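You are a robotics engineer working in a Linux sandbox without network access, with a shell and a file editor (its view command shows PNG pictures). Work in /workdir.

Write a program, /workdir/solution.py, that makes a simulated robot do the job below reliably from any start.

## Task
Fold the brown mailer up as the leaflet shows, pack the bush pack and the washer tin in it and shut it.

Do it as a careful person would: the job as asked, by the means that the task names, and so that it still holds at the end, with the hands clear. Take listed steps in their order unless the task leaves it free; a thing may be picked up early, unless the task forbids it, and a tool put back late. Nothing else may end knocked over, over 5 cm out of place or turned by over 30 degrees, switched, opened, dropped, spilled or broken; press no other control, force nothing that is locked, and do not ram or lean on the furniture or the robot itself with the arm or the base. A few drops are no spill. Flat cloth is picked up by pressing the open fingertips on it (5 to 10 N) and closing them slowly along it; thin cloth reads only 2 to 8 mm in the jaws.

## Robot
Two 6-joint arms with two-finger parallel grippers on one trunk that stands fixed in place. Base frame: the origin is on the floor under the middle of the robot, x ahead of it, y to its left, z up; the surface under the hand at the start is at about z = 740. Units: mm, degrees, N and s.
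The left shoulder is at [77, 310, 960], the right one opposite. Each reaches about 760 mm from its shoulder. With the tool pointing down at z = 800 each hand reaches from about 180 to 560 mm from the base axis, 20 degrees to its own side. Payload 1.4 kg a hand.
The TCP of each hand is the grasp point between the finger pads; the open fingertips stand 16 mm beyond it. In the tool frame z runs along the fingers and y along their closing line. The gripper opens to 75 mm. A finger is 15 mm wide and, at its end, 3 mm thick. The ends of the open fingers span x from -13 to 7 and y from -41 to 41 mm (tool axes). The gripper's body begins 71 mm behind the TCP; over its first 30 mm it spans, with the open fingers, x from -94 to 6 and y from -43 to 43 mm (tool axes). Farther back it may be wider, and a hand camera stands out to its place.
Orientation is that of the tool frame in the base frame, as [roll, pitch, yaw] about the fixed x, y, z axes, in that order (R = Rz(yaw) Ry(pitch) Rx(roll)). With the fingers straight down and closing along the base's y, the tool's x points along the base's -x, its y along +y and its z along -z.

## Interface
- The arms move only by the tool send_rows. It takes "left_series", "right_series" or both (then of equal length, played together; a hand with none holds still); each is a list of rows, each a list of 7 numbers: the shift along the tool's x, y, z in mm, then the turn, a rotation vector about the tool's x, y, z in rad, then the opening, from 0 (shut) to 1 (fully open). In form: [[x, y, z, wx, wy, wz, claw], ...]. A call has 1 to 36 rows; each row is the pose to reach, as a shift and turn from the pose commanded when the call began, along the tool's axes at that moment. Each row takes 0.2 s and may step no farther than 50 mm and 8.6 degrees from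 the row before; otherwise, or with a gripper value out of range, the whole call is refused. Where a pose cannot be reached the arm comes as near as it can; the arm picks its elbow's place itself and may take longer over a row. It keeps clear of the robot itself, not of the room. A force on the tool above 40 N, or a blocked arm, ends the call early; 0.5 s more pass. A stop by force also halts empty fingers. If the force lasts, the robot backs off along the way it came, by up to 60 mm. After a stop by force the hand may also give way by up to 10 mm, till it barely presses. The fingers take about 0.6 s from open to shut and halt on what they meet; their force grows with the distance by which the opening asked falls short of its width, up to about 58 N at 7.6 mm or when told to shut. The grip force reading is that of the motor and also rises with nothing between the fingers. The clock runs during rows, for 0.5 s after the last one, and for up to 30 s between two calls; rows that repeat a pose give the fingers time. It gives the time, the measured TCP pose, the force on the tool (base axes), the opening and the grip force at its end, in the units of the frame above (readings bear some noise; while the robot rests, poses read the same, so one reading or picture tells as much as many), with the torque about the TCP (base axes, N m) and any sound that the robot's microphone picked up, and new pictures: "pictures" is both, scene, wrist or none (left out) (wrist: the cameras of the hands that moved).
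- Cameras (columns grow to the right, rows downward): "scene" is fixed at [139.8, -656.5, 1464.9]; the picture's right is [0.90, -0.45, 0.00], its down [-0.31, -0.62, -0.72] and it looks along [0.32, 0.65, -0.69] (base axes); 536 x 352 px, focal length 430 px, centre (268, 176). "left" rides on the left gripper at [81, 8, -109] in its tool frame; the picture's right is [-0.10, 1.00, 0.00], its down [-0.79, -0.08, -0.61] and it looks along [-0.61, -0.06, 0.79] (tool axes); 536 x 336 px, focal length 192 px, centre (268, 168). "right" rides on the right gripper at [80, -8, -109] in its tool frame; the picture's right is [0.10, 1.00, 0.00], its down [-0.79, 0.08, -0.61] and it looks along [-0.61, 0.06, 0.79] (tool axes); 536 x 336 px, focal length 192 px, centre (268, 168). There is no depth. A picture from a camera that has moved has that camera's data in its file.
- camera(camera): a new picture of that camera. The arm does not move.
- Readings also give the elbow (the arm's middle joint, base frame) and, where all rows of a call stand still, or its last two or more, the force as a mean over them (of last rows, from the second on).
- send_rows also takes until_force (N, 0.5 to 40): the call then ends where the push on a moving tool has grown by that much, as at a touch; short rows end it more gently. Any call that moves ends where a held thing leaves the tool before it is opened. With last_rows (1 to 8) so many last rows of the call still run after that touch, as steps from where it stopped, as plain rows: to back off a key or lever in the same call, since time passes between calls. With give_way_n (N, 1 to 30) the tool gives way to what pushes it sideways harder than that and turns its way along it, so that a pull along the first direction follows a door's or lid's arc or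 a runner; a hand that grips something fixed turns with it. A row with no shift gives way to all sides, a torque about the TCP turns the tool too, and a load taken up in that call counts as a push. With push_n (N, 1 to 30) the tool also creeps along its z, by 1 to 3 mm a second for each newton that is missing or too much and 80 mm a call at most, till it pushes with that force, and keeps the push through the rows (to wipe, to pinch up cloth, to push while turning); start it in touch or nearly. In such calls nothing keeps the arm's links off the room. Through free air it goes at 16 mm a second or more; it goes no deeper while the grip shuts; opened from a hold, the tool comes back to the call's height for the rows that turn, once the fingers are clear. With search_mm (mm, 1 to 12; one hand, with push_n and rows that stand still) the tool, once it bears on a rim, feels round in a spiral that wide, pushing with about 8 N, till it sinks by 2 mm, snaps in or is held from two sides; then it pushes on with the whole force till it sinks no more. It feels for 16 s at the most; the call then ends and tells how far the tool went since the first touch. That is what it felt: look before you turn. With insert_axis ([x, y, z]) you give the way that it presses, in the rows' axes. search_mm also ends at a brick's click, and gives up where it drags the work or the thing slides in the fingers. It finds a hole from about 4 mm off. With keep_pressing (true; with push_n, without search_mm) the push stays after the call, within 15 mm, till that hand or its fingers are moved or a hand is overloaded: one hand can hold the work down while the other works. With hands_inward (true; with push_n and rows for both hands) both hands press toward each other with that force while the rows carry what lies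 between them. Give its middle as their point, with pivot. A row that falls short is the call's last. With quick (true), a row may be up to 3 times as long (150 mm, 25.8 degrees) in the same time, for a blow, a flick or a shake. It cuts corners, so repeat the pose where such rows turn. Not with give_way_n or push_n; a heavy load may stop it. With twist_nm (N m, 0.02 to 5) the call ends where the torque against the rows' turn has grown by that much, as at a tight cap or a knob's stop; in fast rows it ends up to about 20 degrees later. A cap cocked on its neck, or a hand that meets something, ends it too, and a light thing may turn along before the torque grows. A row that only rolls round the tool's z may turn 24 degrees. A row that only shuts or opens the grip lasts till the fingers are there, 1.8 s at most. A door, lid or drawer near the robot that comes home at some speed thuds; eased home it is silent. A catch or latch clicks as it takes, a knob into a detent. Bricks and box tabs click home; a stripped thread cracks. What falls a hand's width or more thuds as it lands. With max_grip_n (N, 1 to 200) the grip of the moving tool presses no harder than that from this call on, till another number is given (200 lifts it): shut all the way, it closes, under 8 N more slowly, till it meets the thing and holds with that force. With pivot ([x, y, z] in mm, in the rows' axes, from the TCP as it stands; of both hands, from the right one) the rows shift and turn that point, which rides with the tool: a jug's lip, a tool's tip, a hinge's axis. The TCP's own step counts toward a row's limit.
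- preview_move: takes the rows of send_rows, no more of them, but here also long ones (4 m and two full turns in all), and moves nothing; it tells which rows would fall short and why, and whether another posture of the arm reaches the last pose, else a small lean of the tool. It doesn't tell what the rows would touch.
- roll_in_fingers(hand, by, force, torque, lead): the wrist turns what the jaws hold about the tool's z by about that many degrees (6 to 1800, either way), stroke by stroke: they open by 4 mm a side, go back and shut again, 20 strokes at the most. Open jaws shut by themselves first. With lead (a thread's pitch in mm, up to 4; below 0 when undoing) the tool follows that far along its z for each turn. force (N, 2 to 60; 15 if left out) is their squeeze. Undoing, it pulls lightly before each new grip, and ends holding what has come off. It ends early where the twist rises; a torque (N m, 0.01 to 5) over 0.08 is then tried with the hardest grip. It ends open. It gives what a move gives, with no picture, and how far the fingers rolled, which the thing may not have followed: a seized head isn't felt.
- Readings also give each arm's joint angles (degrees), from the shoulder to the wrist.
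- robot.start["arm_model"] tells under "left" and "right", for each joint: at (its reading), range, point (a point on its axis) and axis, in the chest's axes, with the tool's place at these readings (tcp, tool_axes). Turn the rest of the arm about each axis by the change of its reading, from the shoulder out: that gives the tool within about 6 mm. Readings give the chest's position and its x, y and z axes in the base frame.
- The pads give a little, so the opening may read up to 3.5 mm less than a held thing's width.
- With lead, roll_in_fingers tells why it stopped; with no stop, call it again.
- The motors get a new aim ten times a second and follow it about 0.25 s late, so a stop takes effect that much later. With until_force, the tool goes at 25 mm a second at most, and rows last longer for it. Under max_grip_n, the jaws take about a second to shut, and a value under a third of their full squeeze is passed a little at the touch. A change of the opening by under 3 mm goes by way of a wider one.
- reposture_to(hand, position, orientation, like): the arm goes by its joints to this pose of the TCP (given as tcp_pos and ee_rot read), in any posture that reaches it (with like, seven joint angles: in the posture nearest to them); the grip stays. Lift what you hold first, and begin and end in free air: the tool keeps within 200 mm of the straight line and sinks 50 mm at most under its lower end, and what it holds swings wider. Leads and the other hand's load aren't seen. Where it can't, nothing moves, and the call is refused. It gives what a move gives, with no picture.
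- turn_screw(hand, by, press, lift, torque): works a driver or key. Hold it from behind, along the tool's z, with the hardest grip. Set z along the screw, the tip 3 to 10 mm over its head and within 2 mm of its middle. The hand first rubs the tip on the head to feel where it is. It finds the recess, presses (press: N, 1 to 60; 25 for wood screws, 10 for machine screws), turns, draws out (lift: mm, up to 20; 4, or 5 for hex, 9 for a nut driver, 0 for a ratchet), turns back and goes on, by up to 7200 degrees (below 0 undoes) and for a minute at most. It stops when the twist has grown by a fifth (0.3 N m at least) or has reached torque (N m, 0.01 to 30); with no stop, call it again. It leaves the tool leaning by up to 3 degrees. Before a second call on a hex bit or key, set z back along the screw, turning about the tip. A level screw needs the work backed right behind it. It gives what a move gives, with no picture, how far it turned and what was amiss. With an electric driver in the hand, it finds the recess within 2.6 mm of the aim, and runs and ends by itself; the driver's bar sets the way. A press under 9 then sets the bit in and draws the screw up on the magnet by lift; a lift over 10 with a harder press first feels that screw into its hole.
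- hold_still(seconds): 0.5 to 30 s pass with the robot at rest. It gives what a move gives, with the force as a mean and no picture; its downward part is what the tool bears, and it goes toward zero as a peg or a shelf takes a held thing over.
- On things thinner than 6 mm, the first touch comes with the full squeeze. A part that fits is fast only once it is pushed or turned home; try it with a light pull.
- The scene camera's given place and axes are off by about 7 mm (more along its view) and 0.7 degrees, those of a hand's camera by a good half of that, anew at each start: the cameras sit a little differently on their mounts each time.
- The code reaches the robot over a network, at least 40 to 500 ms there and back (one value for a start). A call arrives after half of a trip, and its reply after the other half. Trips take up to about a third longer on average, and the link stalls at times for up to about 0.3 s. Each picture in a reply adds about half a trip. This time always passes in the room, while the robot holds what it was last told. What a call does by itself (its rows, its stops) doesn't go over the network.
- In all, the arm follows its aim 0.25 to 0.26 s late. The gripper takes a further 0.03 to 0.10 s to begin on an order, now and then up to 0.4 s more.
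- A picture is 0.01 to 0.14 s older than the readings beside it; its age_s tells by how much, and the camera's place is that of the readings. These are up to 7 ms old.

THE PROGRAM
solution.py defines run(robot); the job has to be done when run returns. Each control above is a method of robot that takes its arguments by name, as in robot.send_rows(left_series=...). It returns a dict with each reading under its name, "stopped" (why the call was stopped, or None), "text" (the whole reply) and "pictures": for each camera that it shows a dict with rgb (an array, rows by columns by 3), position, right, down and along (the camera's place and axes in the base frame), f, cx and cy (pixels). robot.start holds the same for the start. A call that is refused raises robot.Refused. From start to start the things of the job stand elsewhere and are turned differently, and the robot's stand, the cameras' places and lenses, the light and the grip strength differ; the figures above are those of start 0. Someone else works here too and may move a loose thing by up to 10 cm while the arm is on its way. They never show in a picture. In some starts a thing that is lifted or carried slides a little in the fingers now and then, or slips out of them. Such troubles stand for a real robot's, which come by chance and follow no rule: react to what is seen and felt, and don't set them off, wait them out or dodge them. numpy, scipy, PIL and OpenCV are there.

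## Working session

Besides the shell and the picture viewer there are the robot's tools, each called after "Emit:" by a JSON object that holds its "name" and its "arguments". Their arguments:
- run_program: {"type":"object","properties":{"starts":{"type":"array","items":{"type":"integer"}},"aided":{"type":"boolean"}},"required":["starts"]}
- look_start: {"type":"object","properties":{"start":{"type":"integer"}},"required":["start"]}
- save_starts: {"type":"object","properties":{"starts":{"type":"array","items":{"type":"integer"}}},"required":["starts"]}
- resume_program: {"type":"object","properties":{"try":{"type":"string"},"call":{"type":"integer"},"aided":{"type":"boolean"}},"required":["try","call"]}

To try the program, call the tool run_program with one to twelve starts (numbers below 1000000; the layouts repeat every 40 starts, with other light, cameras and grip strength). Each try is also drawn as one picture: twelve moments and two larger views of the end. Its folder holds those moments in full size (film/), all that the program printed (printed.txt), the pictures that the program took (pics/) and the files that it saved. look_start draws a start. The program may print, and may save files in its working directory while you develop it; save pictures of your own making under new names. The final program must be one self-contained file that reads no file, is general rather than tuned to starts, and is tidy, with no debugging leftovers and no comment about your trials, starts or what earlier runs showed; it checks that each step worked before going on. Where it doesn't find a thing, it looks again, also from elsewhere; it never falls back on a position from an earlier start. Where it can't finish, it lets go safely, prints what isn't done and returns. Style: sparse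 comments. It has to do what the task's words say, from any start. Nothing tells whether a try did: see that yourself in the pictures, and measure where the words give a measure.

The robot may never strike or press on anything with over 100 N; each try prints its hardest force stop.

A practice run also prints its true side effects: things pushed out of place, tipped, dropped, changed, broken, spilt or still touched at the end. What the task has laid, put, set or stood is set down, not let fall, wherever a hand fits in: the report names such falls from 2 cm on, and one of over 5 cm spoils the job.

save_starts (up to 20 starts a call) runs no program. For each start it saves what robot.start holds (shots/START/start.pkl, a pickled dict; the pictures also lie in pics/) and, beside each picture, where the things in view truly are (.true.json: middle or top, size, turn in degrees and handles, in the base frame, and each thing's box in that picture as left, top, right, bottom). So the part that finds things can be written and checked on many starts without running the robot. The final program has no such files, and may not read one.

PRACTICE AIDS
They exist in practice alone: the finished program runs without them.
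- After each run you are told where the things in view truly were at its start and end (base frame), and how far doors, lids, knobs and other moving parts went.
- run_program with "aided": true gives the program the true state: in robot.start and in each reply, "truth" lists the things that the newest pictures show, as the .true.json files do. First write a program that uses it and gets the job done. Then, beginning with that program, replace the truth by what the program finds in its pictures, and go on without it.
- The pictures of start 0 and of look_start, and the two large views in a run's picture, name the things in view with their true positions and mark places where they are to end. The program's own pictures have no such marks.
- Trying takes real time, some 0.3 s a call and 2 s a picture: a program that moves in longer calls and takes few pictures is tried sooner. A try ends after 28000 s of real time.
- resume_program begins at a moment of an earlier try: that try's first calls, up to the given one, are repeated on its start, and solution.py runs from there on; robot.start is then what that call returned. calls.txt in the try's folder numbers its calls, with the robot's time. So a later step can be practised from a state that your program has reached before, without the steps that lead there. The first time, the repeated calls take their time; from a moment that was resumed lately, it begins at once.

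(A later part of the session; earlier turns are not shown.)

```bash
cd /workdir; cat src/kin.py src/card.py src/arms.py
```

```text
import re
from contextlib import suppress
from itertools import product

import cv2
import numpy as np
from scipy import ndimage
from scipy.spatial import KDTree
from scipy.spatial.transform import Rotation

X, Y, Z = np.eye(3)
DOWN = np.diag([-1.0, 1.0, -1.0])
HANDS = ('left', 'right')
SIDE = {'left': 1.0, 'right': -1.0}


def vec(*a):
    return np.array(a, float)


def unit(v):
    return np.asarray(v, float) / np.linalg.norm(v)


def expm(w):
    return cv2.Rodrigues(np.asarray(w, float))[0]


def logm(R):
    return Rotation.from_matrix(R).as_rotvec()


def rot(axis, deg):
    return expm(unit(axis) * np.radians(deg))


def frame(R=None, p=(0, 0, 0)):
    T = np.eye(4)
    if R is not None:
        T[:3, :3] = R
    T[:3, 3] = p
    return T


def inv(T):
    return frame(T[:3, :3].T, -T[:3, :3].T @ T[:3, 3])


def apply(T, p):
    return np.asarray(p, float) @ T[:3, :3].T + T[:3, 3]


def about(point, axis, deg):
    R = rot(axis, deg)
    return frame(R, np.asarray(point, float) - R @ point)


def wrap(deg):
    return (deg + 180.0) % 360.0 - 180.0


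def arc(r, deg, aside=0.0):
    """A point r along a panel raised by deg, and aside off its underside: (way out, height)."""
    s, c = np.sin(np.radians(deg)), np.cos(np.radians(deg))
    return r * c + aside * s, THICK / 2 + r * s - aside * c


def way_of(deg):
    return vec(np.cos(np.radians(deg)), np.sin(np.radians(deg)))


def sweep(a, b, step):
    return np.linspace(a, b, 2 + int(abs(b - a) / step))[1:]


JOINT_LO = vec(-148, -88, 2, -88, 2, -118)
JOINT_HI = vec(173, 118, 175, 88, 178, 118)
JOINT_ZERO = vec(0, 0, 90, 90, 90, 0)
JOINT_AT = vec((60, 0, 960), (80, 0, 960), (80, 0, 1224), (325, 0, 1284), (325, 0, 1210), (325, 0, 1210))
TCP_AT = vec(281, 0, 1043.7)


def chain(hand, q):
    """Tool frame, joint axes and joint points for the joint angles q."""
    s = SIDE[hand]
    T, axes, points = frame(p=(0, 300 * s, 0)), [], []
    for p, a, d in zip(JOINT_AT, (-s * Z, Y, Y, Y, s * X, s * Z), q - JOINT_ZERO):
        axes.append(T[:3, :3] @ a)
        points.append(apply(T, p))
        T = T @ about(p, a, d)
    return T @ frame(DOWN, TCP_AT), np.array(axes), np.array(points)


def joints_for(hand, T):
    """Joint angles for the tool frame T, and the least margin to a limit (degrees)."""
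    s = SIDE[hand]
    x, z = T[:3, 0], T[:3, 2]
    w = T[:3, 3] - 166.3 * z - 44 * x - vec(60, 300 * s, 960)
    yaw = np.arctan2(w[1], w[0])
    out, across = vec(np.cos(yaw), np.sin(yaw), 0), vec(-np.sin(yaw), np.cos(yaw), 0)
    pitch = np.arctan2(-z @ out, -z[2])
    side = np.arcsin(np.clip(z @ across, -1, 1))
    r, h = w @ out - 20 + 74 * np.sin(pitch), w[2] + 74 * np.cos(pitch)
    d, fore = np.hypot(r, h), np.hypot(245, 60)
    over = max(0.0, d - 264 - fore + 0.01)
    d -= over
    q2 = np.arctan2(r, h) - np.arccos(np.clip((264 ** 2 + d * d - fore ** 2) / (2 * 264 * d), -1, 1))
    q3 = np.arccos(np.clip((d * d - 264 ** 2 - fore ** 2) / (2 * 264 * fore), -1, 1)) + np.arctan2(60, 245)
    x0 = expm(across * pitch) @ -out
    roll = np.arctan2(np.cross(x0, x) @ z, x0 @ x)
    q = np.degrees([-s * yaw, q2, q3, pitch + np.pi - q2 - q3, np.pi / 2 + s * side, -s * roll])
    return q, min((q - JOINT_LO).min(), (JOINT_HI - q).min(), (q[2] - 24) / 2) - over


THICK = 2.8


def both_halves(*half):
    return list(half) + [(-x, y) for x, y in half[::-1] if x]


def die_cut():
    """Name: (parent, hinge point, way out from the hinge, outline), all in the flat blank."""
    ear = [(84.8, 57.2), (130, 57.2), (134, 61), (134, 101), (109.2, 115.1), (84.8, 116.6)]
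    panels = {
        'base': (None, (0, 54), -Y, both_halves((88.2, -54), (88.2, 54))),
        'front wall': ('base', (0, -54), -Y, both_halves(
            (0, -107.6), (6, -109.3), (9.6, -113.4), (10.8, -118.5), (84.8, -118.5), (84.8, -54))),
        'back wall': (None, (0, 54), Y, both_halves((84.8, 54), (84.8, 118.8), (76.7, 118.8))),
        'lid': ('back wall', (0, 118.8), Y, both_halves((76.7, 118.8), (76.7, 223.5))),
        'tuck flap': ('lid', (0, 223.5), Y, both_halves(
            (72, 223.5), (71.7, 267), (68, 275), (63, 279.5), (56, 281.8))),
    }
    for side, s in (('right ', 1), ('left ', -1)):
        for name, parent, outline in (
                ('front ear', 'front wall', [(x, -y) for x, y in ear[::-1]]),
                ('back ear', 'back wall', ear),
                ('outer wall', 'base', [(88.2, -55.4), (153.2, -55.4), (153.2, 55.4), (88.2, 55.4)]),
                ('wall top', side + 'outer wall', [(153.2, -52), (160.1, -52), (160.1, 52), (153.2, 52)]),
                ('inner wall', side + 'wall top', [
                    (160.1, -51.4), (222.6, -48.3), (222.6, -39), (225.8, -37), (225.8, -19), (222.6, -17),
                    (222.6, 17), (225.8, 19), (225.8, 37), (222.6, 39), (222.6, 48.3), (160.1, 51.4)]),
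                ('lid wing', 'lid', [(76.7, 122), (82, 122.5), (96.5, 127.8), (111.5, 139.2), (125.2, 155.5),
                                     (132.3, 166.3), (132.3, 197.2), (76.7, 216.6)])):
            panels[side + name] = (parent, (s * outline[0][0], 0), s * X, [(s * x, y) for x, y in outline][::s])
    return panels


PANELS = die_cut()


def panel_frames(pose, angles):
    """The blank rocks on its back crease, so the base and the back wall have their angles to the table."""
    frames = {}
    for name, (parent, hinge, way, _) in PANELS.items():
        frames[name] = frames.get(parent, pose) @ about((*hinge, THICK / 2), (way[1], -way[0], 0), angles[name])
    return frames


STIFFNESS = vec(250, 250, 200, 14, 14, 12)
OPEN = 75.0
FACING = np.array([[0.0, -1, 0], [-1, 0, 0], [0, 0, -1]])
# A hand's trim: per joint an offset, a gain and a bow; the shoulder's tilt and shift; the camera's shift and bloom.
TRIM_SPREAD = np.r_[2, 2, 2, 2, 2, 4, [0.7] * 6, [0.2] * 6, 0.3, 0.5, 3, 3, 1.5, 1, 1, 1, 0.3]
USUAL_TRIM = np.r_[[0] * 6, -0.25, -0.2, -0.7, -0.25, -0.8, -0.15, [0] * 6, 0, -0.4, 3.5, 0, -0.5, 1.6, 0, -0.2, -0.15]
REST = dict(x=300, y=-40, z=220, out=15, front=0, spin=0, tilt=0, gap=OPEN, off=0, fx=0, fy=0, press=0, bear=1)


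class Setback(Exception):
    """A step did not come off; it may be tried again."""


def attitude(out, front, spin, tilt=0):
    return rot(X, tilt) @ rot(Y, out) @ rot(X, front) @ rot(Z, spin) @ FACING


def joint_errors(trim, q):
    swing = np.radians(q - (15, 20, 100, 50, 80, 0))
    return trim[:6] + trim[6:12] * swing + trim[12:18] * swing ** 2


def apart(A, B):
    return np.linalg.norm((A - B)[:3, 3]), np.degrees(np.linalg.norm(logm(A[:3, :3].T @ B[:3, :3])))


def between(A, B, share):
    D = inv(A) @ B
    return A @ frame(expm(logm(D[:3, :3]) * share), D[:3, 3] * share)


def within_limits(starts, goals):
    rows = []
    for goal in goals:
        n = 1 + int(max(np.max(np.divide(apart(A, B), (48, 8.3))) for A, (B, _) in zip(starts, goal)))
        rows += [[(between(A, B, k / n), waypoint) for A, (B, waypoint) in zip(starts, goal)] for k in range(1, n + 1)]
        starts = [B for B, _ in goal]
    return rows


class Hand:
    """Waypoints are written for the right hand and mirrored for the left one.

    x, y, z: the fingertips in the anchor frame (x outward, y toward the lid); off: that point's offset along
    the closing line; out, front, spin: lean and roll; fx, fy, press: the force that the soft joints are to give.
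    """

    def __init__(self, name, anchor):
        self.name, self.s = name, -SIDE[name]
        self.anchor, self.at = anchor, dict(REST)
        self.trim, self.mount, self.table_tint = USUAL_TRIM, None, 0.0
        self.sent, self.reached, self.rows = None, (self.anchor, self.at), []

    def tool(self, p):
        R = attitude(p['out'], p['front'], p['spin'], p['tilt'])
        T = frame(R, vec(p['x'], p['y'], p['z']) - R @ (0, p['off'], 16))
        return self.anchor @ np.diag([self.s, 1, 1, 1]) @ T @ np.diag([1, self.s, 1, 1])

    def shoulder_error(self, trim):
        R, shoulder = expm(np.radians([*trim[18:20], 0])), vec(60, -300 * self.s, 960)
        return frame(R, shoulder - R @ shoulder + trim[20:23])

    def true_tool(self, q, trim):
        return self.shoulder_error(trim) @ chain(self.name, q + joint_errors(trim, q))[0]

    def order(self, p):
        T = inv(self.shoulder_error(self.trim)) @ self.tool(p)
        q = joints_for(self.name, T)[0]
        _, axes, points = chain(self.name, q)
        force = self.anchor[:3, :3] @ (self.s * p['fx'], p['fy'], -p['press'])
        torque = np.cross(axes, apply(T, (0, self.s * p['off'] * p['bear'], 16)) - points) @ force / 1000
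        q = q - joint_errors(self.trim, q) + np.degrees(torque / STIFFNESS)
        return chain(self.name, np.clip(q, JOINT_LO + 0.5, JOINT_HI - 0.5))[0]

    def reaches(self, **changes):
        return joints_for(self.name, self.order(dict(self.at, **changes)))[1] > 3

    def to(self, step=35, turn=7.5, **changes):
        a, b = self.at, dict(self.at, **changes)
        shift, angle = apart(self.tool(a), self.tool(b))
        n = 1 + int(max(shift / step, angle / turn, abs(a['press'] - b['press']) / 9))
        for k in range(1, n + 1):
            p = {key: a[key] + (b[key] - a[key]) * k / n for key in b}
            self.rows.append((self.order(p), (self.anchor, p)))
        self.at = b
        return self

    def carry(self, anchor, step=30):
        start, (shift, angle) = self.anchor, apart(self.anchor, anchor)
        for k in sweep(0, 1, 1 / max(shift / step, angle / 7, 1)):
            self.anchor = between(start, anchor, k)
            self.to()
        return self

    def back_off(self, distance):
        way = attitude(*(self.at[key] for key in ('out', 'front', 'spin', 'tilt')))[:, 2]
        for _ in range(0, distance, 15):
            step = {key: self.at[key] - 15 * along for key, along in zip('xyz', way)}
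            if self.reaches(**step):
                self.to(**step)
        return self

    def ease_shut(self):
        for gap in range(20, -1, -4):
            self.to(gap=gap)
        return self.dwell(2)

    def dwell(self, rows):
        for _ in range(rows):
            self.to()
        return self


class Arms:
    def __init__(self, robot, anchor):
        self.robot, self.reply = robot, robot.start
        self.left, self.right = self.hands = [Hand(name, anchor) for name in HANDS]
        self.heard = ''

    def other(self, hand):
        return self.left if hand is self.right else self.right

    def reading(self, hand):
        R = Rotation.from_euler('xyz', self.reply[hand.name + '_ee_rot'], degrees=True).as_matrix()
        return frame(R, self.reply[hand.name + '_tcp_pos'])

    def joints(self, hand):
        return joints_for(hand.name, self.reading(hand))[0]

    def opening(self, hand):
        return self.reply[hand.name + '_opening']

    def tip(self, hand):
        """Where the waypoint's point has got to, in the waypoint's terms."""
        T = inv(hand.anchor) @ hand.true_tool(self.joints(hand), hand.trim)
        return apply(T, (0, hand.s * hand.at['off'], 16)) * (hand.s, 1, 1)

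    def jump(self, hand, **changes):
        T = hand.order(dict(hand.at, **changes))
        try:
            self.reply = self.robot.reposture_to(
                hand=hand.name, position=T[:3, 3].tolist(),
                orientation=Rotation.from_matrix(T[:3, :3]).as_euler('xyz', degrees=True).tolist(),
                like=np.insert(joints_for(hand.name, T)[0], 2, 0).tolist())
        except self.robot.Refused as why:
            hand.anchor, hand.at = hand.reached
            raise Setback(why)
        hand.at = dict(hand.at, **changes)
        hand.sent, hand.reached = T, (hand.anchor, hand.at)

    def play(self, carrying=False, **options):
        """Sends the queued waypoints of both hands together."""
        busy = [hand for hand in self.hands if hand.rows]
        if not busy:
            return
        length = max(len(hand.rows) for hand in busy)
        goals = [[hand.rows[min(i, len(hand.rows) - 1)] for hand in busy] for i in range(length)]
        for hand in busy:
            hand.rows = []
        for _ in range(20):
            goals = within_limits([hand.sent for hand in busy], goals)
            part, series = goals[:36], {}
            for k, hand in enumerate(busy):
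                steps = [(inv(hand.sent) @ T, p['gap']) for T, (_, p) in (row[k] for row in part)]
                series[hand.name + '_series'] = [
                    np.r_[D[:3, 3], logm(D[:3, :3]), np.clip(gap / OPEN, 0, 1)].tolist() for D, gap in steps]
            self.reply = self.robot.send_rows(**series, **options)
            self.heard += self.reply['text']
            stop = self.reply['stopped']
            row = re.search(r'row (\d+)', stop or '')
            done = int(row.group(1)) - 1 if row else len(part)
            for hand, (T, waypoint) in zip(busy, part[max(0, done - 1)]):
                hand.sent, hand.reached = self.reading(hand) if stop else T, waypoint
            # A fold that gives way between the jaws reads like a lost grip.
            if stop and (carrying or 'left the tool' not in stop):
                raise Setback(stop)
            goals = goals[done:]
            if not goals:
                return
        raise Setback('the move was stopped again and again')

    def wait(self, seconds):
        self.reply = self.robot.hold_still(seconds=seconds)

    def picture(self, hand):
        return self.robot.camera(camera=hand.name)['pictures'][hand.name]
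```

```bash
cd /workdir; cat src/vision.py src/items.py; cat src/aided.py mk.py all.sh o.sh final.py ed.py q.py
```

```text
TABLE = 740.0
FOLDS = list(PANELS)
# The two fingers' outlines as the left camera sees them, from their inner faces.
FINGER_RIMS = (
    vec((-43.5, -24, -61.7), (5.6, -24.4, -61.5), (7.6, -22.5, -55), (7.4, -5.6, -14.4), (7.1, -1.1, 11),
        (16.6, -1.1, 18.8), (15.4, -0.8, 23.3), (-9.7, 0.6, 12.8), (-48.6, -1.1, -35.3)),
    vec((5.8, -33.9, -70.8), (4.9, -34.9, -64.6), (6.9, -31.9, -64.2), (5.3, -10.9, -63.1), (-30.1, 0.9, -14.5),
        (-6, 0.4, 15.4), (2.6, 0.6, 16.4), (7.2, 2.2, 11), (7.4, 7, -14.6), (7.6, 21.4, -49.4), (4.4, 24.5, -51.9),
        (3.4, 25.1, -69), (-51, 26.3, -68)))


def solve(residual, x, centre, sigma, scale, rounds=2):
    """Robust least squares; sigma is each value's spread about centre, and 0 holds it fixed."""
    free, x = np.flatnonzero(sigma), np.array(x, float)
    for _ in range(rounds):
        r = residual(x)
        J = np.array([(residual(x + 0.01 * e) - r) / 0.01 for e in np.eye(len(x))[free]]).T
        step, pull = np.zeros(len(free)), 1 / sigma[free] ** 2
        for _ in range(6):
            weighted = J.T / (scale ** 2 + (r + J @ step) ** 2) / 4
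            step = np.linalg.solve(weighted @ J + np.diag(pull), pull * (centre - x)[free] - weighted @ r)
        x[free] += step
    return x


def dotted(corners, step):
    """Points along a polyline and its direction at each."""
    points, ways = [], []
    for a, b in zip(corners, corners[1:]):
        n = max(1, int(np.linalg.norm(b - a) / step))
        points += [a + (b - a) * (k + 0.5) / n for k in range(n)]
        ways += [unit(b - a)] * n
    return np.array(points), np.array(ways)


def block(xs, ys, zs):
    return vec(*[(x, y, z) for x in xs for y in ys for z in zs])


def gripper_solids(gap):
    finger = np.vstack([block((-88, 7), (0, 26), (-71, -55)), block((-8, 7), (0, 3), (16,))]) + Y * gap / 2
    return [finger, finger * (1, -1, 1), block((-94, 7), (-48, 48), (-93, -62)), block((-74, 0), (-36, 36), (-200, -93))]


CAMERA_SOLID = block((0, 106), (-16, 16), (-140, -95))


def sample(image, uv):
    uv = uv.astype(np.float32)
    return cv2.remap(image, uv[..., 0], uv[..., 1], cv2.INTER_LINEAR, borderValue=(np.nan,) * 3)


def falling_edges(image, uv, normal, reach, span=1.5):
    """Where the image falls most steeply along each normal, and by how much."""
    along, k = np.arange(-reach - span - 0.5, reach + span + 0.6, 0.5), int(4 * span)
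    profile = sample(image, uv[:, None] + normal[:, None] * along[:, None])
    fall, along = np.nan_to_num(profile[:, :-k] - profile[:, k:]), along[:-k] + span
    best = 1 + (fall * (1 - 0.3 * (along / reach) ** 2))[:, 1:-1].argmax(1)
    a, b, c = (fall[np.arange(len(uv)), best + i] for i in (-1, 0, 1))
    shift = along[best] + 0.5 * np.clip(0.5 * (c - a) / np.maximum(2 * b - a - c, 1e-6), -1, 1)
    return uv + normal * shift[:, None], b * (a > 0) * (c > 0)


OUTLINES = [vec(*[(x, y, 0) for x, y in panel[3]]) for panel in PANELS.values()]
RIMS = [dotted(np.vstack([outline, outline[:1]]), 5) for outline in OUTLINES]
RIM, RIM_WAY = (np.vstack(part) for part in zip(*RIMS))
RIM_PANEL = np.concatenate([[i] * len(points) for i, (points, _) in enumerate(RIMS)])


def upright(x, y, turn=-90.0):
    return frame(rot(Z, turn), (x, y, TABLE))


def frames_of(state):
    """The mailer's state is x, y, turn and then the angles of its folds."""
    return np.array(list(panel_frames(upright(*state[:3]), dict(zip(FOLDS, state[3:]))).values()))


def on_panels(frames, panel, points):
    return np.einsum('nij,nj->ni', frames[panel, :3, :3], points) + frames[panel, :3, 3]


def rim_of(state):
    return on_panels(frames_of(state), RIM_PANEL, RIM)


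class View:
    """A picture of a hand's camera with the readings that go with it."""

    def __init__(self, arms, hand):
        picture = arms.picture(hand)
        self.hand, self.joints, self.gap = hand, arms.joints(hand), arms.opening(hand)
        self.f, self.centre = picture['f'], vec(picture['cx'], picture['cy']) - 0.5
        self.rgb = np.asarray(picture['rgb'], np.float32)
        if hand.mount is None:
            R = Rotation.from_matrix(np.transpose([picture[k] for k in ('right', 'down', 'along')])).as_matrix()
            hand.mount = inv(arms.reading(hand)) @ frame(R, picture['position'])
        other = arms.other(hand)
        T, _, points = chain(other.name, arms.joints(other) + other.trim[:6])
        cube = block(*[(-50, 50)] * 3)
        solids = [apply(T, s) for s in gripper_solids(arms.opening(other)) + [CAMERA_SOLID]]
        solids += [np.vstack([a + cube, b + cube]) for a, b in zip(points[2:4], points[3:5])]
        solids += [apply(hand.true_tool(self.joints, hand.trim), s) for s in gripper_solids(self.gap)]
        eye, hidden = self.eye(), np.zeros(self.rgb.shape[:2], np.uint8)
        for solid in solids:
            cv2.fillConvexPoly(hidden, cv2.convexHull(self.project(eye, solid).astype(np.int32)), 1)
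        self.light = np.log(cv2.GaussianBlur(self.rgb, (0, 0), 0.7) + 8)
        self.light[cv2.dilate(hidden, np.ones((11, 11))) > 0] = np.nan
        self.tint = self.light[..., 0] - self.light[..., 2]

    def brown(self):
        return np.nan_to_num(np.clip((self.tint - self.hand.table_tint - 0.27) / 0.12, -1, 1))

    def eye(self, trim=None):
        trim = self.hand.trim if trim is None else trim
        return inv(self.hand.true_tool(self.joints, trim) @ frame(p=trim[23:26]) @ self.hand.mount)

    def project(self, eye, points):
        p = apply(eye, points)
        return p[..., :2] / np.maximum(p[..., 2:], 5) * self.f + self.centre

    def normals(self, eye, points, ways):
        uv = self.project(eye, points)
        along = self.project(eye, points + ways) - uv
        return uv, along[:, ::-1] * (1, -1) / (np.linalg.norm(along, axis=1, keepdims=True) + 1e-9)

    def unrolled(self, image, points):
        return sample(image, self.project(self.eye(), points))

    def silhouette(self, eye, frames):
        mask = np.zeros(self.tint.shape, np.uint8)
        for T, outline in zip(frames, OUTLINES):
            cv2.fillPoly(mask, [(16 * self.project(eye @ T, outline + Z * THICK / 2)).astype(np.int32)], 1, shift=4)
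        return mask

    def card_edges(self, eye, frames, reach):
        """Points of the model's outline, each with the edge that the picture shows there."""
        points = on_panels(frames, RIM_PANEL, RIM)
        uv, normal = self.normals(eye, points, on_panels(frames, RIM_PANEL, RIM + RIM_WAY) - points)

        def outward(shift):
            return ((self.project(eye, on_panels(frames, RIM_PANEL, RIM + shift)) - uv) * normal).sum(1, keepdims=True)

        normal *= np.sign(outward(np.cross(RIM_WAY, Z)))
        rim = RIM + THICK * Z * (outward(Z) > 0)
        uv = self.project(eye, on_panels(frames, RIM_PANEL, rim))
        mask = self.silhouette(eye, frames).astype(np.float32)
        outer = sample(mask, uv[:, None] + normal[:, None] * vec(2, 3.5, 5)[:, None]).sum(1) < 0.3
        outer &= (apply(eye, points)[:, 2] > 40) & np.isfinite(sample(self.tint, uv[None])[0])
        found, fall = falling_edges(self.tint, uv, normal, reach)
        use = outer & (fall > 0.13)
        return RIM_PANEL[use], rim[use], found[use], normal[use], outer.sum()


def fit_mount(views):
    """Places the camera on its gripper by the outline of the open fingers."""
    view, hand = views[0], views[0].hand
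    dark = -np.sqrt(np.mean([v.rgb.max(2) for v in views], 0))
    rims = [dotted((rim + side * Y * view.gap / 2) * (1, -hand.s, 1), 3) for side, rim in zip((-1, 1), FINGER_RIMS)]
    points, ways = (np.vstack(part) for part in zip(*rims))

    def eye(x):
        return inv(hand.mount @ frame(expm(np.radians(x[:3])), x[3:]))

    x = np.zeros(6)
    for reach in (22, 14, 8, 4, 3):
        uv, normal = view.normals(eye(x), points, -hand.s * ways)
        found, fall = falling_edges(dark, uv, normal, reach, 1)
        x = solve(lambda x: ((view.project(eye(x), points) - found) * normal).sum(1)[fall > 0.8],
                  x, 0, vec(0.25, 0.25, 0.25, 3, 3, 5), reach / 8)
    hand.mount = inv(eye(x))


def grid(xs, ys, z=0.0):
    x, y = np.meshgrid(xs, ys, indexing='ij')
    return np.stack([x, y, np.full(x.shape, TABLE + z)], -1)


def learn_table_tint(views):
    middle = grid(np.arange(330, 560, 5), np.arange(-350, 350, 5))
    tints = np.concatenate([view.unrolled(view.tint, middle).ravel() for view in views])
    views[0].hand.table_tint = float(np.median(tints[tints < np.nanpercentile(tints, 10) + 0.15]))


def best_match(evidence, points, stamp, turns):
    """Score, place and turn at which stamp(turn) fits the evidence best."""
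    best = (-np.inf,)
    for turn in turns:
        weights = stamp(turn).astype(np.float32)
        score = cv2.filter2D(evidence, -1, weights / abs(weights).sum(), borderType=cv2.BORDER_CONSTANT)
        best = max(best, (score.max(), *points.reshape(-1, 3)[score.argmax(), :2], turn))
    return best


def find_blank(views):
    def stamp(turn):
        mask = np.zeros((111, 111), np.uint8)
        for outline in OUTLINES:
            cv2.fillPoly(mask, [np.round(outline @ rot(Z, turn).T / 6 + 55)[:, 1::-1].astype(np.int32)], 1)
        return 2.0 * mask - cv2.dilate(mask, np.ones((13, 13)))

    points = grid(np.arange(60, 850, 6), np.arange(-700, 700, 6))
    evidence = sum(np.nan_to_num(view.unrolled(view.brown(), points)) for view in views)
    return np.r_[best_match(np.tanh(evidence / 3), points, stamp, range(-270, 90, 4))[1:], np.zeros(len(FOLDS))]


def fit_mailer(views, state, spread, trim_spread, reaches):
    """Fits the model's outline to the views; gives its state, both hands' trims and the share that fits."""
    hands, n = list(dict.fromkeys(view.hand for view in views)), len(state)
    x, centre = np.concatenate([state] + [hand.trim for hand in hands]), np.r_[state, np.tile(USUAL_TRIM, len(hands))]

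    def trim(x, hand):
        return x[n:].reshape(len(hands), -1)[hands.index(hand)]

    def residual(x):
        frames, parts = frames_of(x[:n]), []
        for view, (panel, rim, found, normal, _) in zip(views, edges):
            t = trim(x, view.hand)
            parts.append(((view.project(view.eye(t), on_panels(frames, panel, rim)) - found) * normal).sum(1) + t[26])
        return np.concatenate(parts)

    for reach in reaches:
        edges = [view.card_edges(view.eye(trim(x, view.hand)), frames_of(x[:n]), reach) for view in views]
        x = solve(residual, x, centre, np.concatenate([spread] + [trim_spread] * len(hands)), reach / 6, 1)
    share = (abs(residual(x)) < 1.5).sum() / max(sum(edge[4] for edge in edges), 40)
    return x[:n], {hand: trim(x, hand) for hand in hands}, share


def track(views, state, changed):
    """Follows the mailer from its last state; gives the new one and the share of its outline that fits."""
    seen = [(view, view.eye(), view.brown()) for view in views]
    spread = np.r_[10, 10, 4, 0.1, np.clip(abs(state[4:]), 1, 4)]
    spread[changed] = 10

    def agreement(state):
        frames = frames_of(state)
        return sum(brown[view.silhouette(eye, frames) > 0].sum() for view, eye, brown in seen)

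    def refined(state):
        state = state.copy()
        for i in changed:
            state[i] = max(range(0, 126, 5), key=lambda deg: agreement(
                np.r_[state[:i], deg, state[i + 1:]]) - 3 * abs(deg - state[i]))
        return fit_mailer(views, state, spread, 0 * TRIM_SPREAD, (12, 8, 5, 3, 3))[::2]

    def placed(turn):
        frames = frames_of(np.r_[state[:2], turn, state[3:]])
        shifts = grid(*[np.arange(-132, 133, 8)] * 2, -TABLE).reshape(-1, 1, 3)
        points = on_panels(frames, RIM_PANEL[::4], (RIM + 4 * np.cross(Z, RIM_WAY))[::4]) + shifts
        score = sum(np.nansum(view.unrolled(brown, points), 1) for view, _, brown in seen)
        return score.max(), *(state[:2] + shifts[score.argmax(), 0, :2]), turn

    result = refined(state)
    if result[1] < 0.65:
        place = max(map(placed, state[2] + np.arange(-45, 46, 5)))[1:]
        result = max(result, refined(np.r_[place, state[3:]]), key=lambda result: result[1])
    return result


def oblong(x, y0, y1):
    return vec((-x, y0), (x, y0), (x, y1), (-x, y1))


def disc(r):
    return r * vec(*[way_of(deg) for deg in range(0, 360, 15)])


# Name: (height, the colour that gives it away, its side and then the patches on its top as outline and colour).
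ITEMS = {
    'washer tin': (18, vec(-1.3, 2, -0.7), [(disc(26), (25, 60, 30)), (disc(26), (60, 125, 65)), (disc(23), (205,) * 3)]),
    'bush pack': (20, vec(-1, 0, 1), [
        (oblong(37, -25, 25), (105,) * 3), (oblong(37, -25, 25), (235,) * 3), (oblong(36, 10, 24), (70, 100, 165)),
        (oblong(31, 14, 19), (135, 160, 205)), (oblong(22, -19, -9), (160,) * 3), (oblong(28, -1, 3), (200,) * 3)]),
}


def features(light):
    light = np.where(np.isnan(light), np.nanmedian(light, (0, 1)), light)
    return cv2.GaussianBlur((light - 0.6 * light.mean(2, keepdims=True)).astype(np.float32), (0, 0), 0.8)


def match_item(view, name, near):
    """Compares the view around a place with drawings of the item; gives the score, x, y and turn."""
    height, _, patches = ITEMS[name]
    points = grid(*(c + np.arange(-80, 81, 2) for c in near), height)
    light = view.unrolled(view.light, points)
    light[view.unrolled(view.brown(), points) > 0] = np.nanpercentile(light[..., 1], 60)
    seen, ray = features(light), inv(view.eye())[:3, 3] - (*near, TABLE)

    def match(turn):
        drawing = np.full((101, 101, 3), (132, 137, 146), np.uint8)
        for k, (outline, colour) in enumerate(patches):
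            corners = outline @ rot(Z, turn)[:2, :2].T
            corners = np.vstack([corners, corners + (k == 0) * height * ray[:2] / ray[2]])
            hull = cv2.convexHull((16 * corners[:, ::-1] + 800).astype(np.int32))
            cv2.fillConvexPoly(drawing, hull, colour, shift=4)
        score = cv2.matchTemplate(seen, features(np.log(cv2.pyrDown(drawing) + 8.0)), cv2.TM_CCOEFF_NORMED)
        return score.max(), *points[25:-25, 25:-25].reshape(-1, 3)[score.argmax(), :2], turn

    if name == 'washer tin':
        return match(0)
    turn = max(map(match, range(0, 360, 15)))[3]
    return max(map(match, turn + np.arange(-7.5, 8, 1.5)))


def find_item(views, name):
    points, matches = grid(np.arange(100, 820, 4), np.arange(-680, 680, 4), 15), [(0, 0, 0, 0)]
    for view in views:
        colour = view.unrolled(view.light, points) @ ITEMS[name][1]
        ray = inv(view.eye())[:3, 3] - points
        colour[ray[..., 2] < (ray ** 2).sum(2) / 1500] = np.nan
        if np.isnan(colour).all():
            continue
        colour = cv2.GaussianBlur(np.nan_to_num(colour - np.nanmedian(colour)), (0, 0), 3)
        peaks = (colour == ndimage.maximum_filter(colour, 15)) & (colour > 0.04)
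        matches += [match_item(view, name, near[:2]) for near in points[peaks][np.argsort(-colour[peaks])[:6]]]
    return vec(*max(matches)[1:]) if max(matches)[0] > 0.68 else None


def footprint(pose):
    return np.vstack([apply(pose, RIM * scale) for scale in (1, 0.8)])[:, :2]

def ints(a): return str(np.round(a).astype(int).tolist()).replace(' ','')
class Dev(Job):
    peeking=False; known={}; told={}
    def truth(s):
        r=s.arms.robot; pose,s.known=truth_state(r.truth,s.known)
        an={n:a for n,a in s.known.items() if abs(a-s.told.get(n,0))>2}; s.told.update(an)
        return pose,{n:a if abs(a)>1.5 else 1.5 for n,a in an.items()}
    def report(s,tag):
        pose,an=s.truth()
        d=ints(np.r_[(inv(pose)@s.pose)[:2,3],wrap(s.state[2]-np.degrees(np.arctan2(pose[1,0],pose[0,0])))]) if pose is not None else ints(s.state[:3])
        if getattr(s,'lastn',0)==s.arms.robot.n: return
        s.lastn=s.arms.robot.n
        note(s.arms.robot.n,tag,brief(pose,an),'| err',d,*['%s=%.0f'%(short(n),s.angle(n)) for n in FOLDS if abs(s.angle(n)-s.known.get(n,0))>4])
    def look(s,*hands,**k):
        before=s.state.copy()
        try: super().look(*hands,**k)
        finally: s.report('look %.2f'%SHARE[-1]); s.arms.robot.log[-1]['look']=dict(before=before,after=s.state.copy(),k=k,hands=[h.name for h in hands],cal={h.name:(h.trim,h.mount,h.table_tint) for h in s.hands},known=dict(s.known))
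    def calibrate(s,*a): super().calibrate(*a); s.report('calib %.2f'%SHARE[-1])
    def locate(s,name,*hands):
        p=super().locate(name,*hands); t=[t for t in s.arms.robot.truth if t['name']==name]
        note(s.arms.robot.n,name,p is not None and ints(p),t and ints([*t[0]['centre'],t[0]['yaw'],t[0]['tilt']])); return p
    def views(s,*hands):
        s.arms.play(); return super().views(*hands)
    def achieve(s,what,*a):
        if 'bring' not in what and 'push the' not in what and 'move the' not in what: note('--',what)
        return super().achieve(what,*a)
    def play(s,**k):
        busy=[h for h in s.hands if h.rows]
        if not(s.peeking and busy) or all(h.at==REST for h in busy): return super().play(**k)
        super().play(pictures='both',**k); pose,an=s.truth()
        note(' ',s.arms.robot.n,brief(pose,an),*['| %s e%s F%s op%.0f'%(h.name[0],ints(s.arms.tip(h)-[h.at[k] for k in 'xyz']),ints(h.anchor[:3,:3].T@s.arms.reply[h.name+'_wrist_force']*(h.s,1,1)),s.arms.opening(h)) for h in busy])
    def snap(s): return dict(me={k:(__import__('types').SimpleNamespace(**vars(v)) if k=='table' else v) for k,v in vars(s).items() if k not in ('arms','left','right','hands','pairs','seen','holder','loads')},hands=[dict(vars(h)) for h in s.hands])
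    def load(s,d):
        vars(s).update(d['me']); s.state=np.r_[s.state[:3],0,s.state[6:]] if len(s.state)==22 else s.state
        for h,v in zip(s.hands,d['hands']): vars(h).update(v); h.at=REST|h.at; h.reached=h.anchor,h.at
SHARE=[0]
def spy(f):
    def g(*a,**k): r=f(*a,**k); SHARE.append(r[-1]); return r
    return g
fit_mailer=spy(fit_mailer); track=spy(track)
def print(*a): note('PRINT',*a)
def run(robot):
    snap=pickle.loads(base64.b64decode(SNAP)) if SNAP else None
    r=Rec(robot,snap['n'] if snap else 0); j=Dev(r)
    try:
        if snap: j.load(snap)
        for step in STEPS:
            j.peeking=step[0]=='+'; note('==',step,'@',r.n,'t',round(j.arms.reply['time_s'])); eval('j.'+step.lstrip('+'),dict(globals(),j=j,L=j.left,R=j.right))
            j.play(); j.arms.wait(.5); r.snaps[r.n]=pickle.dumps(dict(j.snap(),n=r.n))
        note('== end @',r.n,'t',round(j.arms.reply['time_s']))
    except (Setback,Unfinished) as e: note('FAILED',repr(e))
    except Exception: note(traceback.format_exc())
    finally: r.save()
# python3 mk.py [run:call] step step ...   (+step: log the truth after each move)
import sys,pickle,base64,subprocess
from lg import rundir
a=sys.argv[1:]; snap=b''
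if a[0][0].isdigit():
    r,c=a.pop(0).split(':'); R=rundir(r); snap=pickle.load(open(R+'snaps.pkl','rb'))[int(c)]; print(R)
src=''.join(open(f'src/{m}.py').read() for m in 'kin card arms vision items push watch move fold dev aided'.split())+f'\nSNAP={base64.b64encode(snap)!r}\nSTEPS={a!r}\n'
open('solution.py','w').write(src); exec(compile(src,'solution.py','exec'),{})
python3 mk.py 'get_ready()' 'raise_walls()' 'turn_ears_in()' 'lock_sides()' 'pack()' 'prepare_lid()' 'shut_lid()'
# sh o.sh [grep -v pattern] [lines] [run]
n=${3:-$(ls runs | tail -1 | cut -d_ -f1)}
for d in runs/${n}*/; do echo "#### $d"; cut -c1-190 ${d}out.txt | grep -v -E "${1:-^$}" | head -${2:-40}; done
src=''.join(open(f'src/{m}.py').read() for m in 'kin card arms vision items push watch move fold main'.split())
open('solution.py','w').write(src); exec(compile(src,'solution.py','exec'),{})
import re
def put(f,code):
    """replace (or append) methods/functions by name"""
    s=open(f).read()
    ind=re.match(r'\n*( *)',code).group(1)
    for m in re.finditer(rf'^{ind}def (\w+)\(.*?(?=^{ind}def |\Z)',code,re.S|re.M):
        new=m.group(0).rstrip()+'\n'
        o=re.search(rf'^{ind}def {m.group(1)}\([^\n]*\n(?:(?:{ind} +[^\n]*)?\n)*',s,re.M)
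        if o: s=s[:o.start()]+new+s[o.start()+len(o.group(0).rstrip())+1:]
        else: s=s.rstrip()+'\n\n'+('' if ind else '\n')+new
    open(f,'w').write(s)
def sub(f,*a):
    s=open(f).read()
    for x,y in zip(a[::2],a[1::2]):
        assert x in s,x
        s=s.replace(x,y)
    open(f,'w').write(s)
def drop(f,*names):
    s=open(f).read()
    for n in names: s=re.sub(rf'^( *)def {n}\([^\n]*\n(?:(?:\1 +[^\n]*)?\n)*','',s,flags=re.M)
    open(f,'w').write(s.rstrip()+'\n')
# python3 q.py run n n ...: readings of calls
from lg import *
L={l['n']:l for l in load(sys.argv[1])}
for n in sys.argv[2:]:
    l=L[int(n)]; a=l['args']
    print(n,l['call'],{k:(len(v),np.round(v[-1],2).tolist()) if 'series' in k else v for k,v in a.items() if k not in('like','pictures','orientation','position')},l.get('stopped') or '')
    for h in ('left','right'):
        if h+'_series' in a or a.get('hand')==h: print('   ',h,*[l[h+k] for k in ('_tcp_pos','_joint angles','_wrist_force','_opening')])
    x=[t for t in l['text'].split('\n') if t and not t.startswith(('left_','right_','chest','time','taken','stop')) and 'joints allow' not in t]
    if x: print('   ',x)
```

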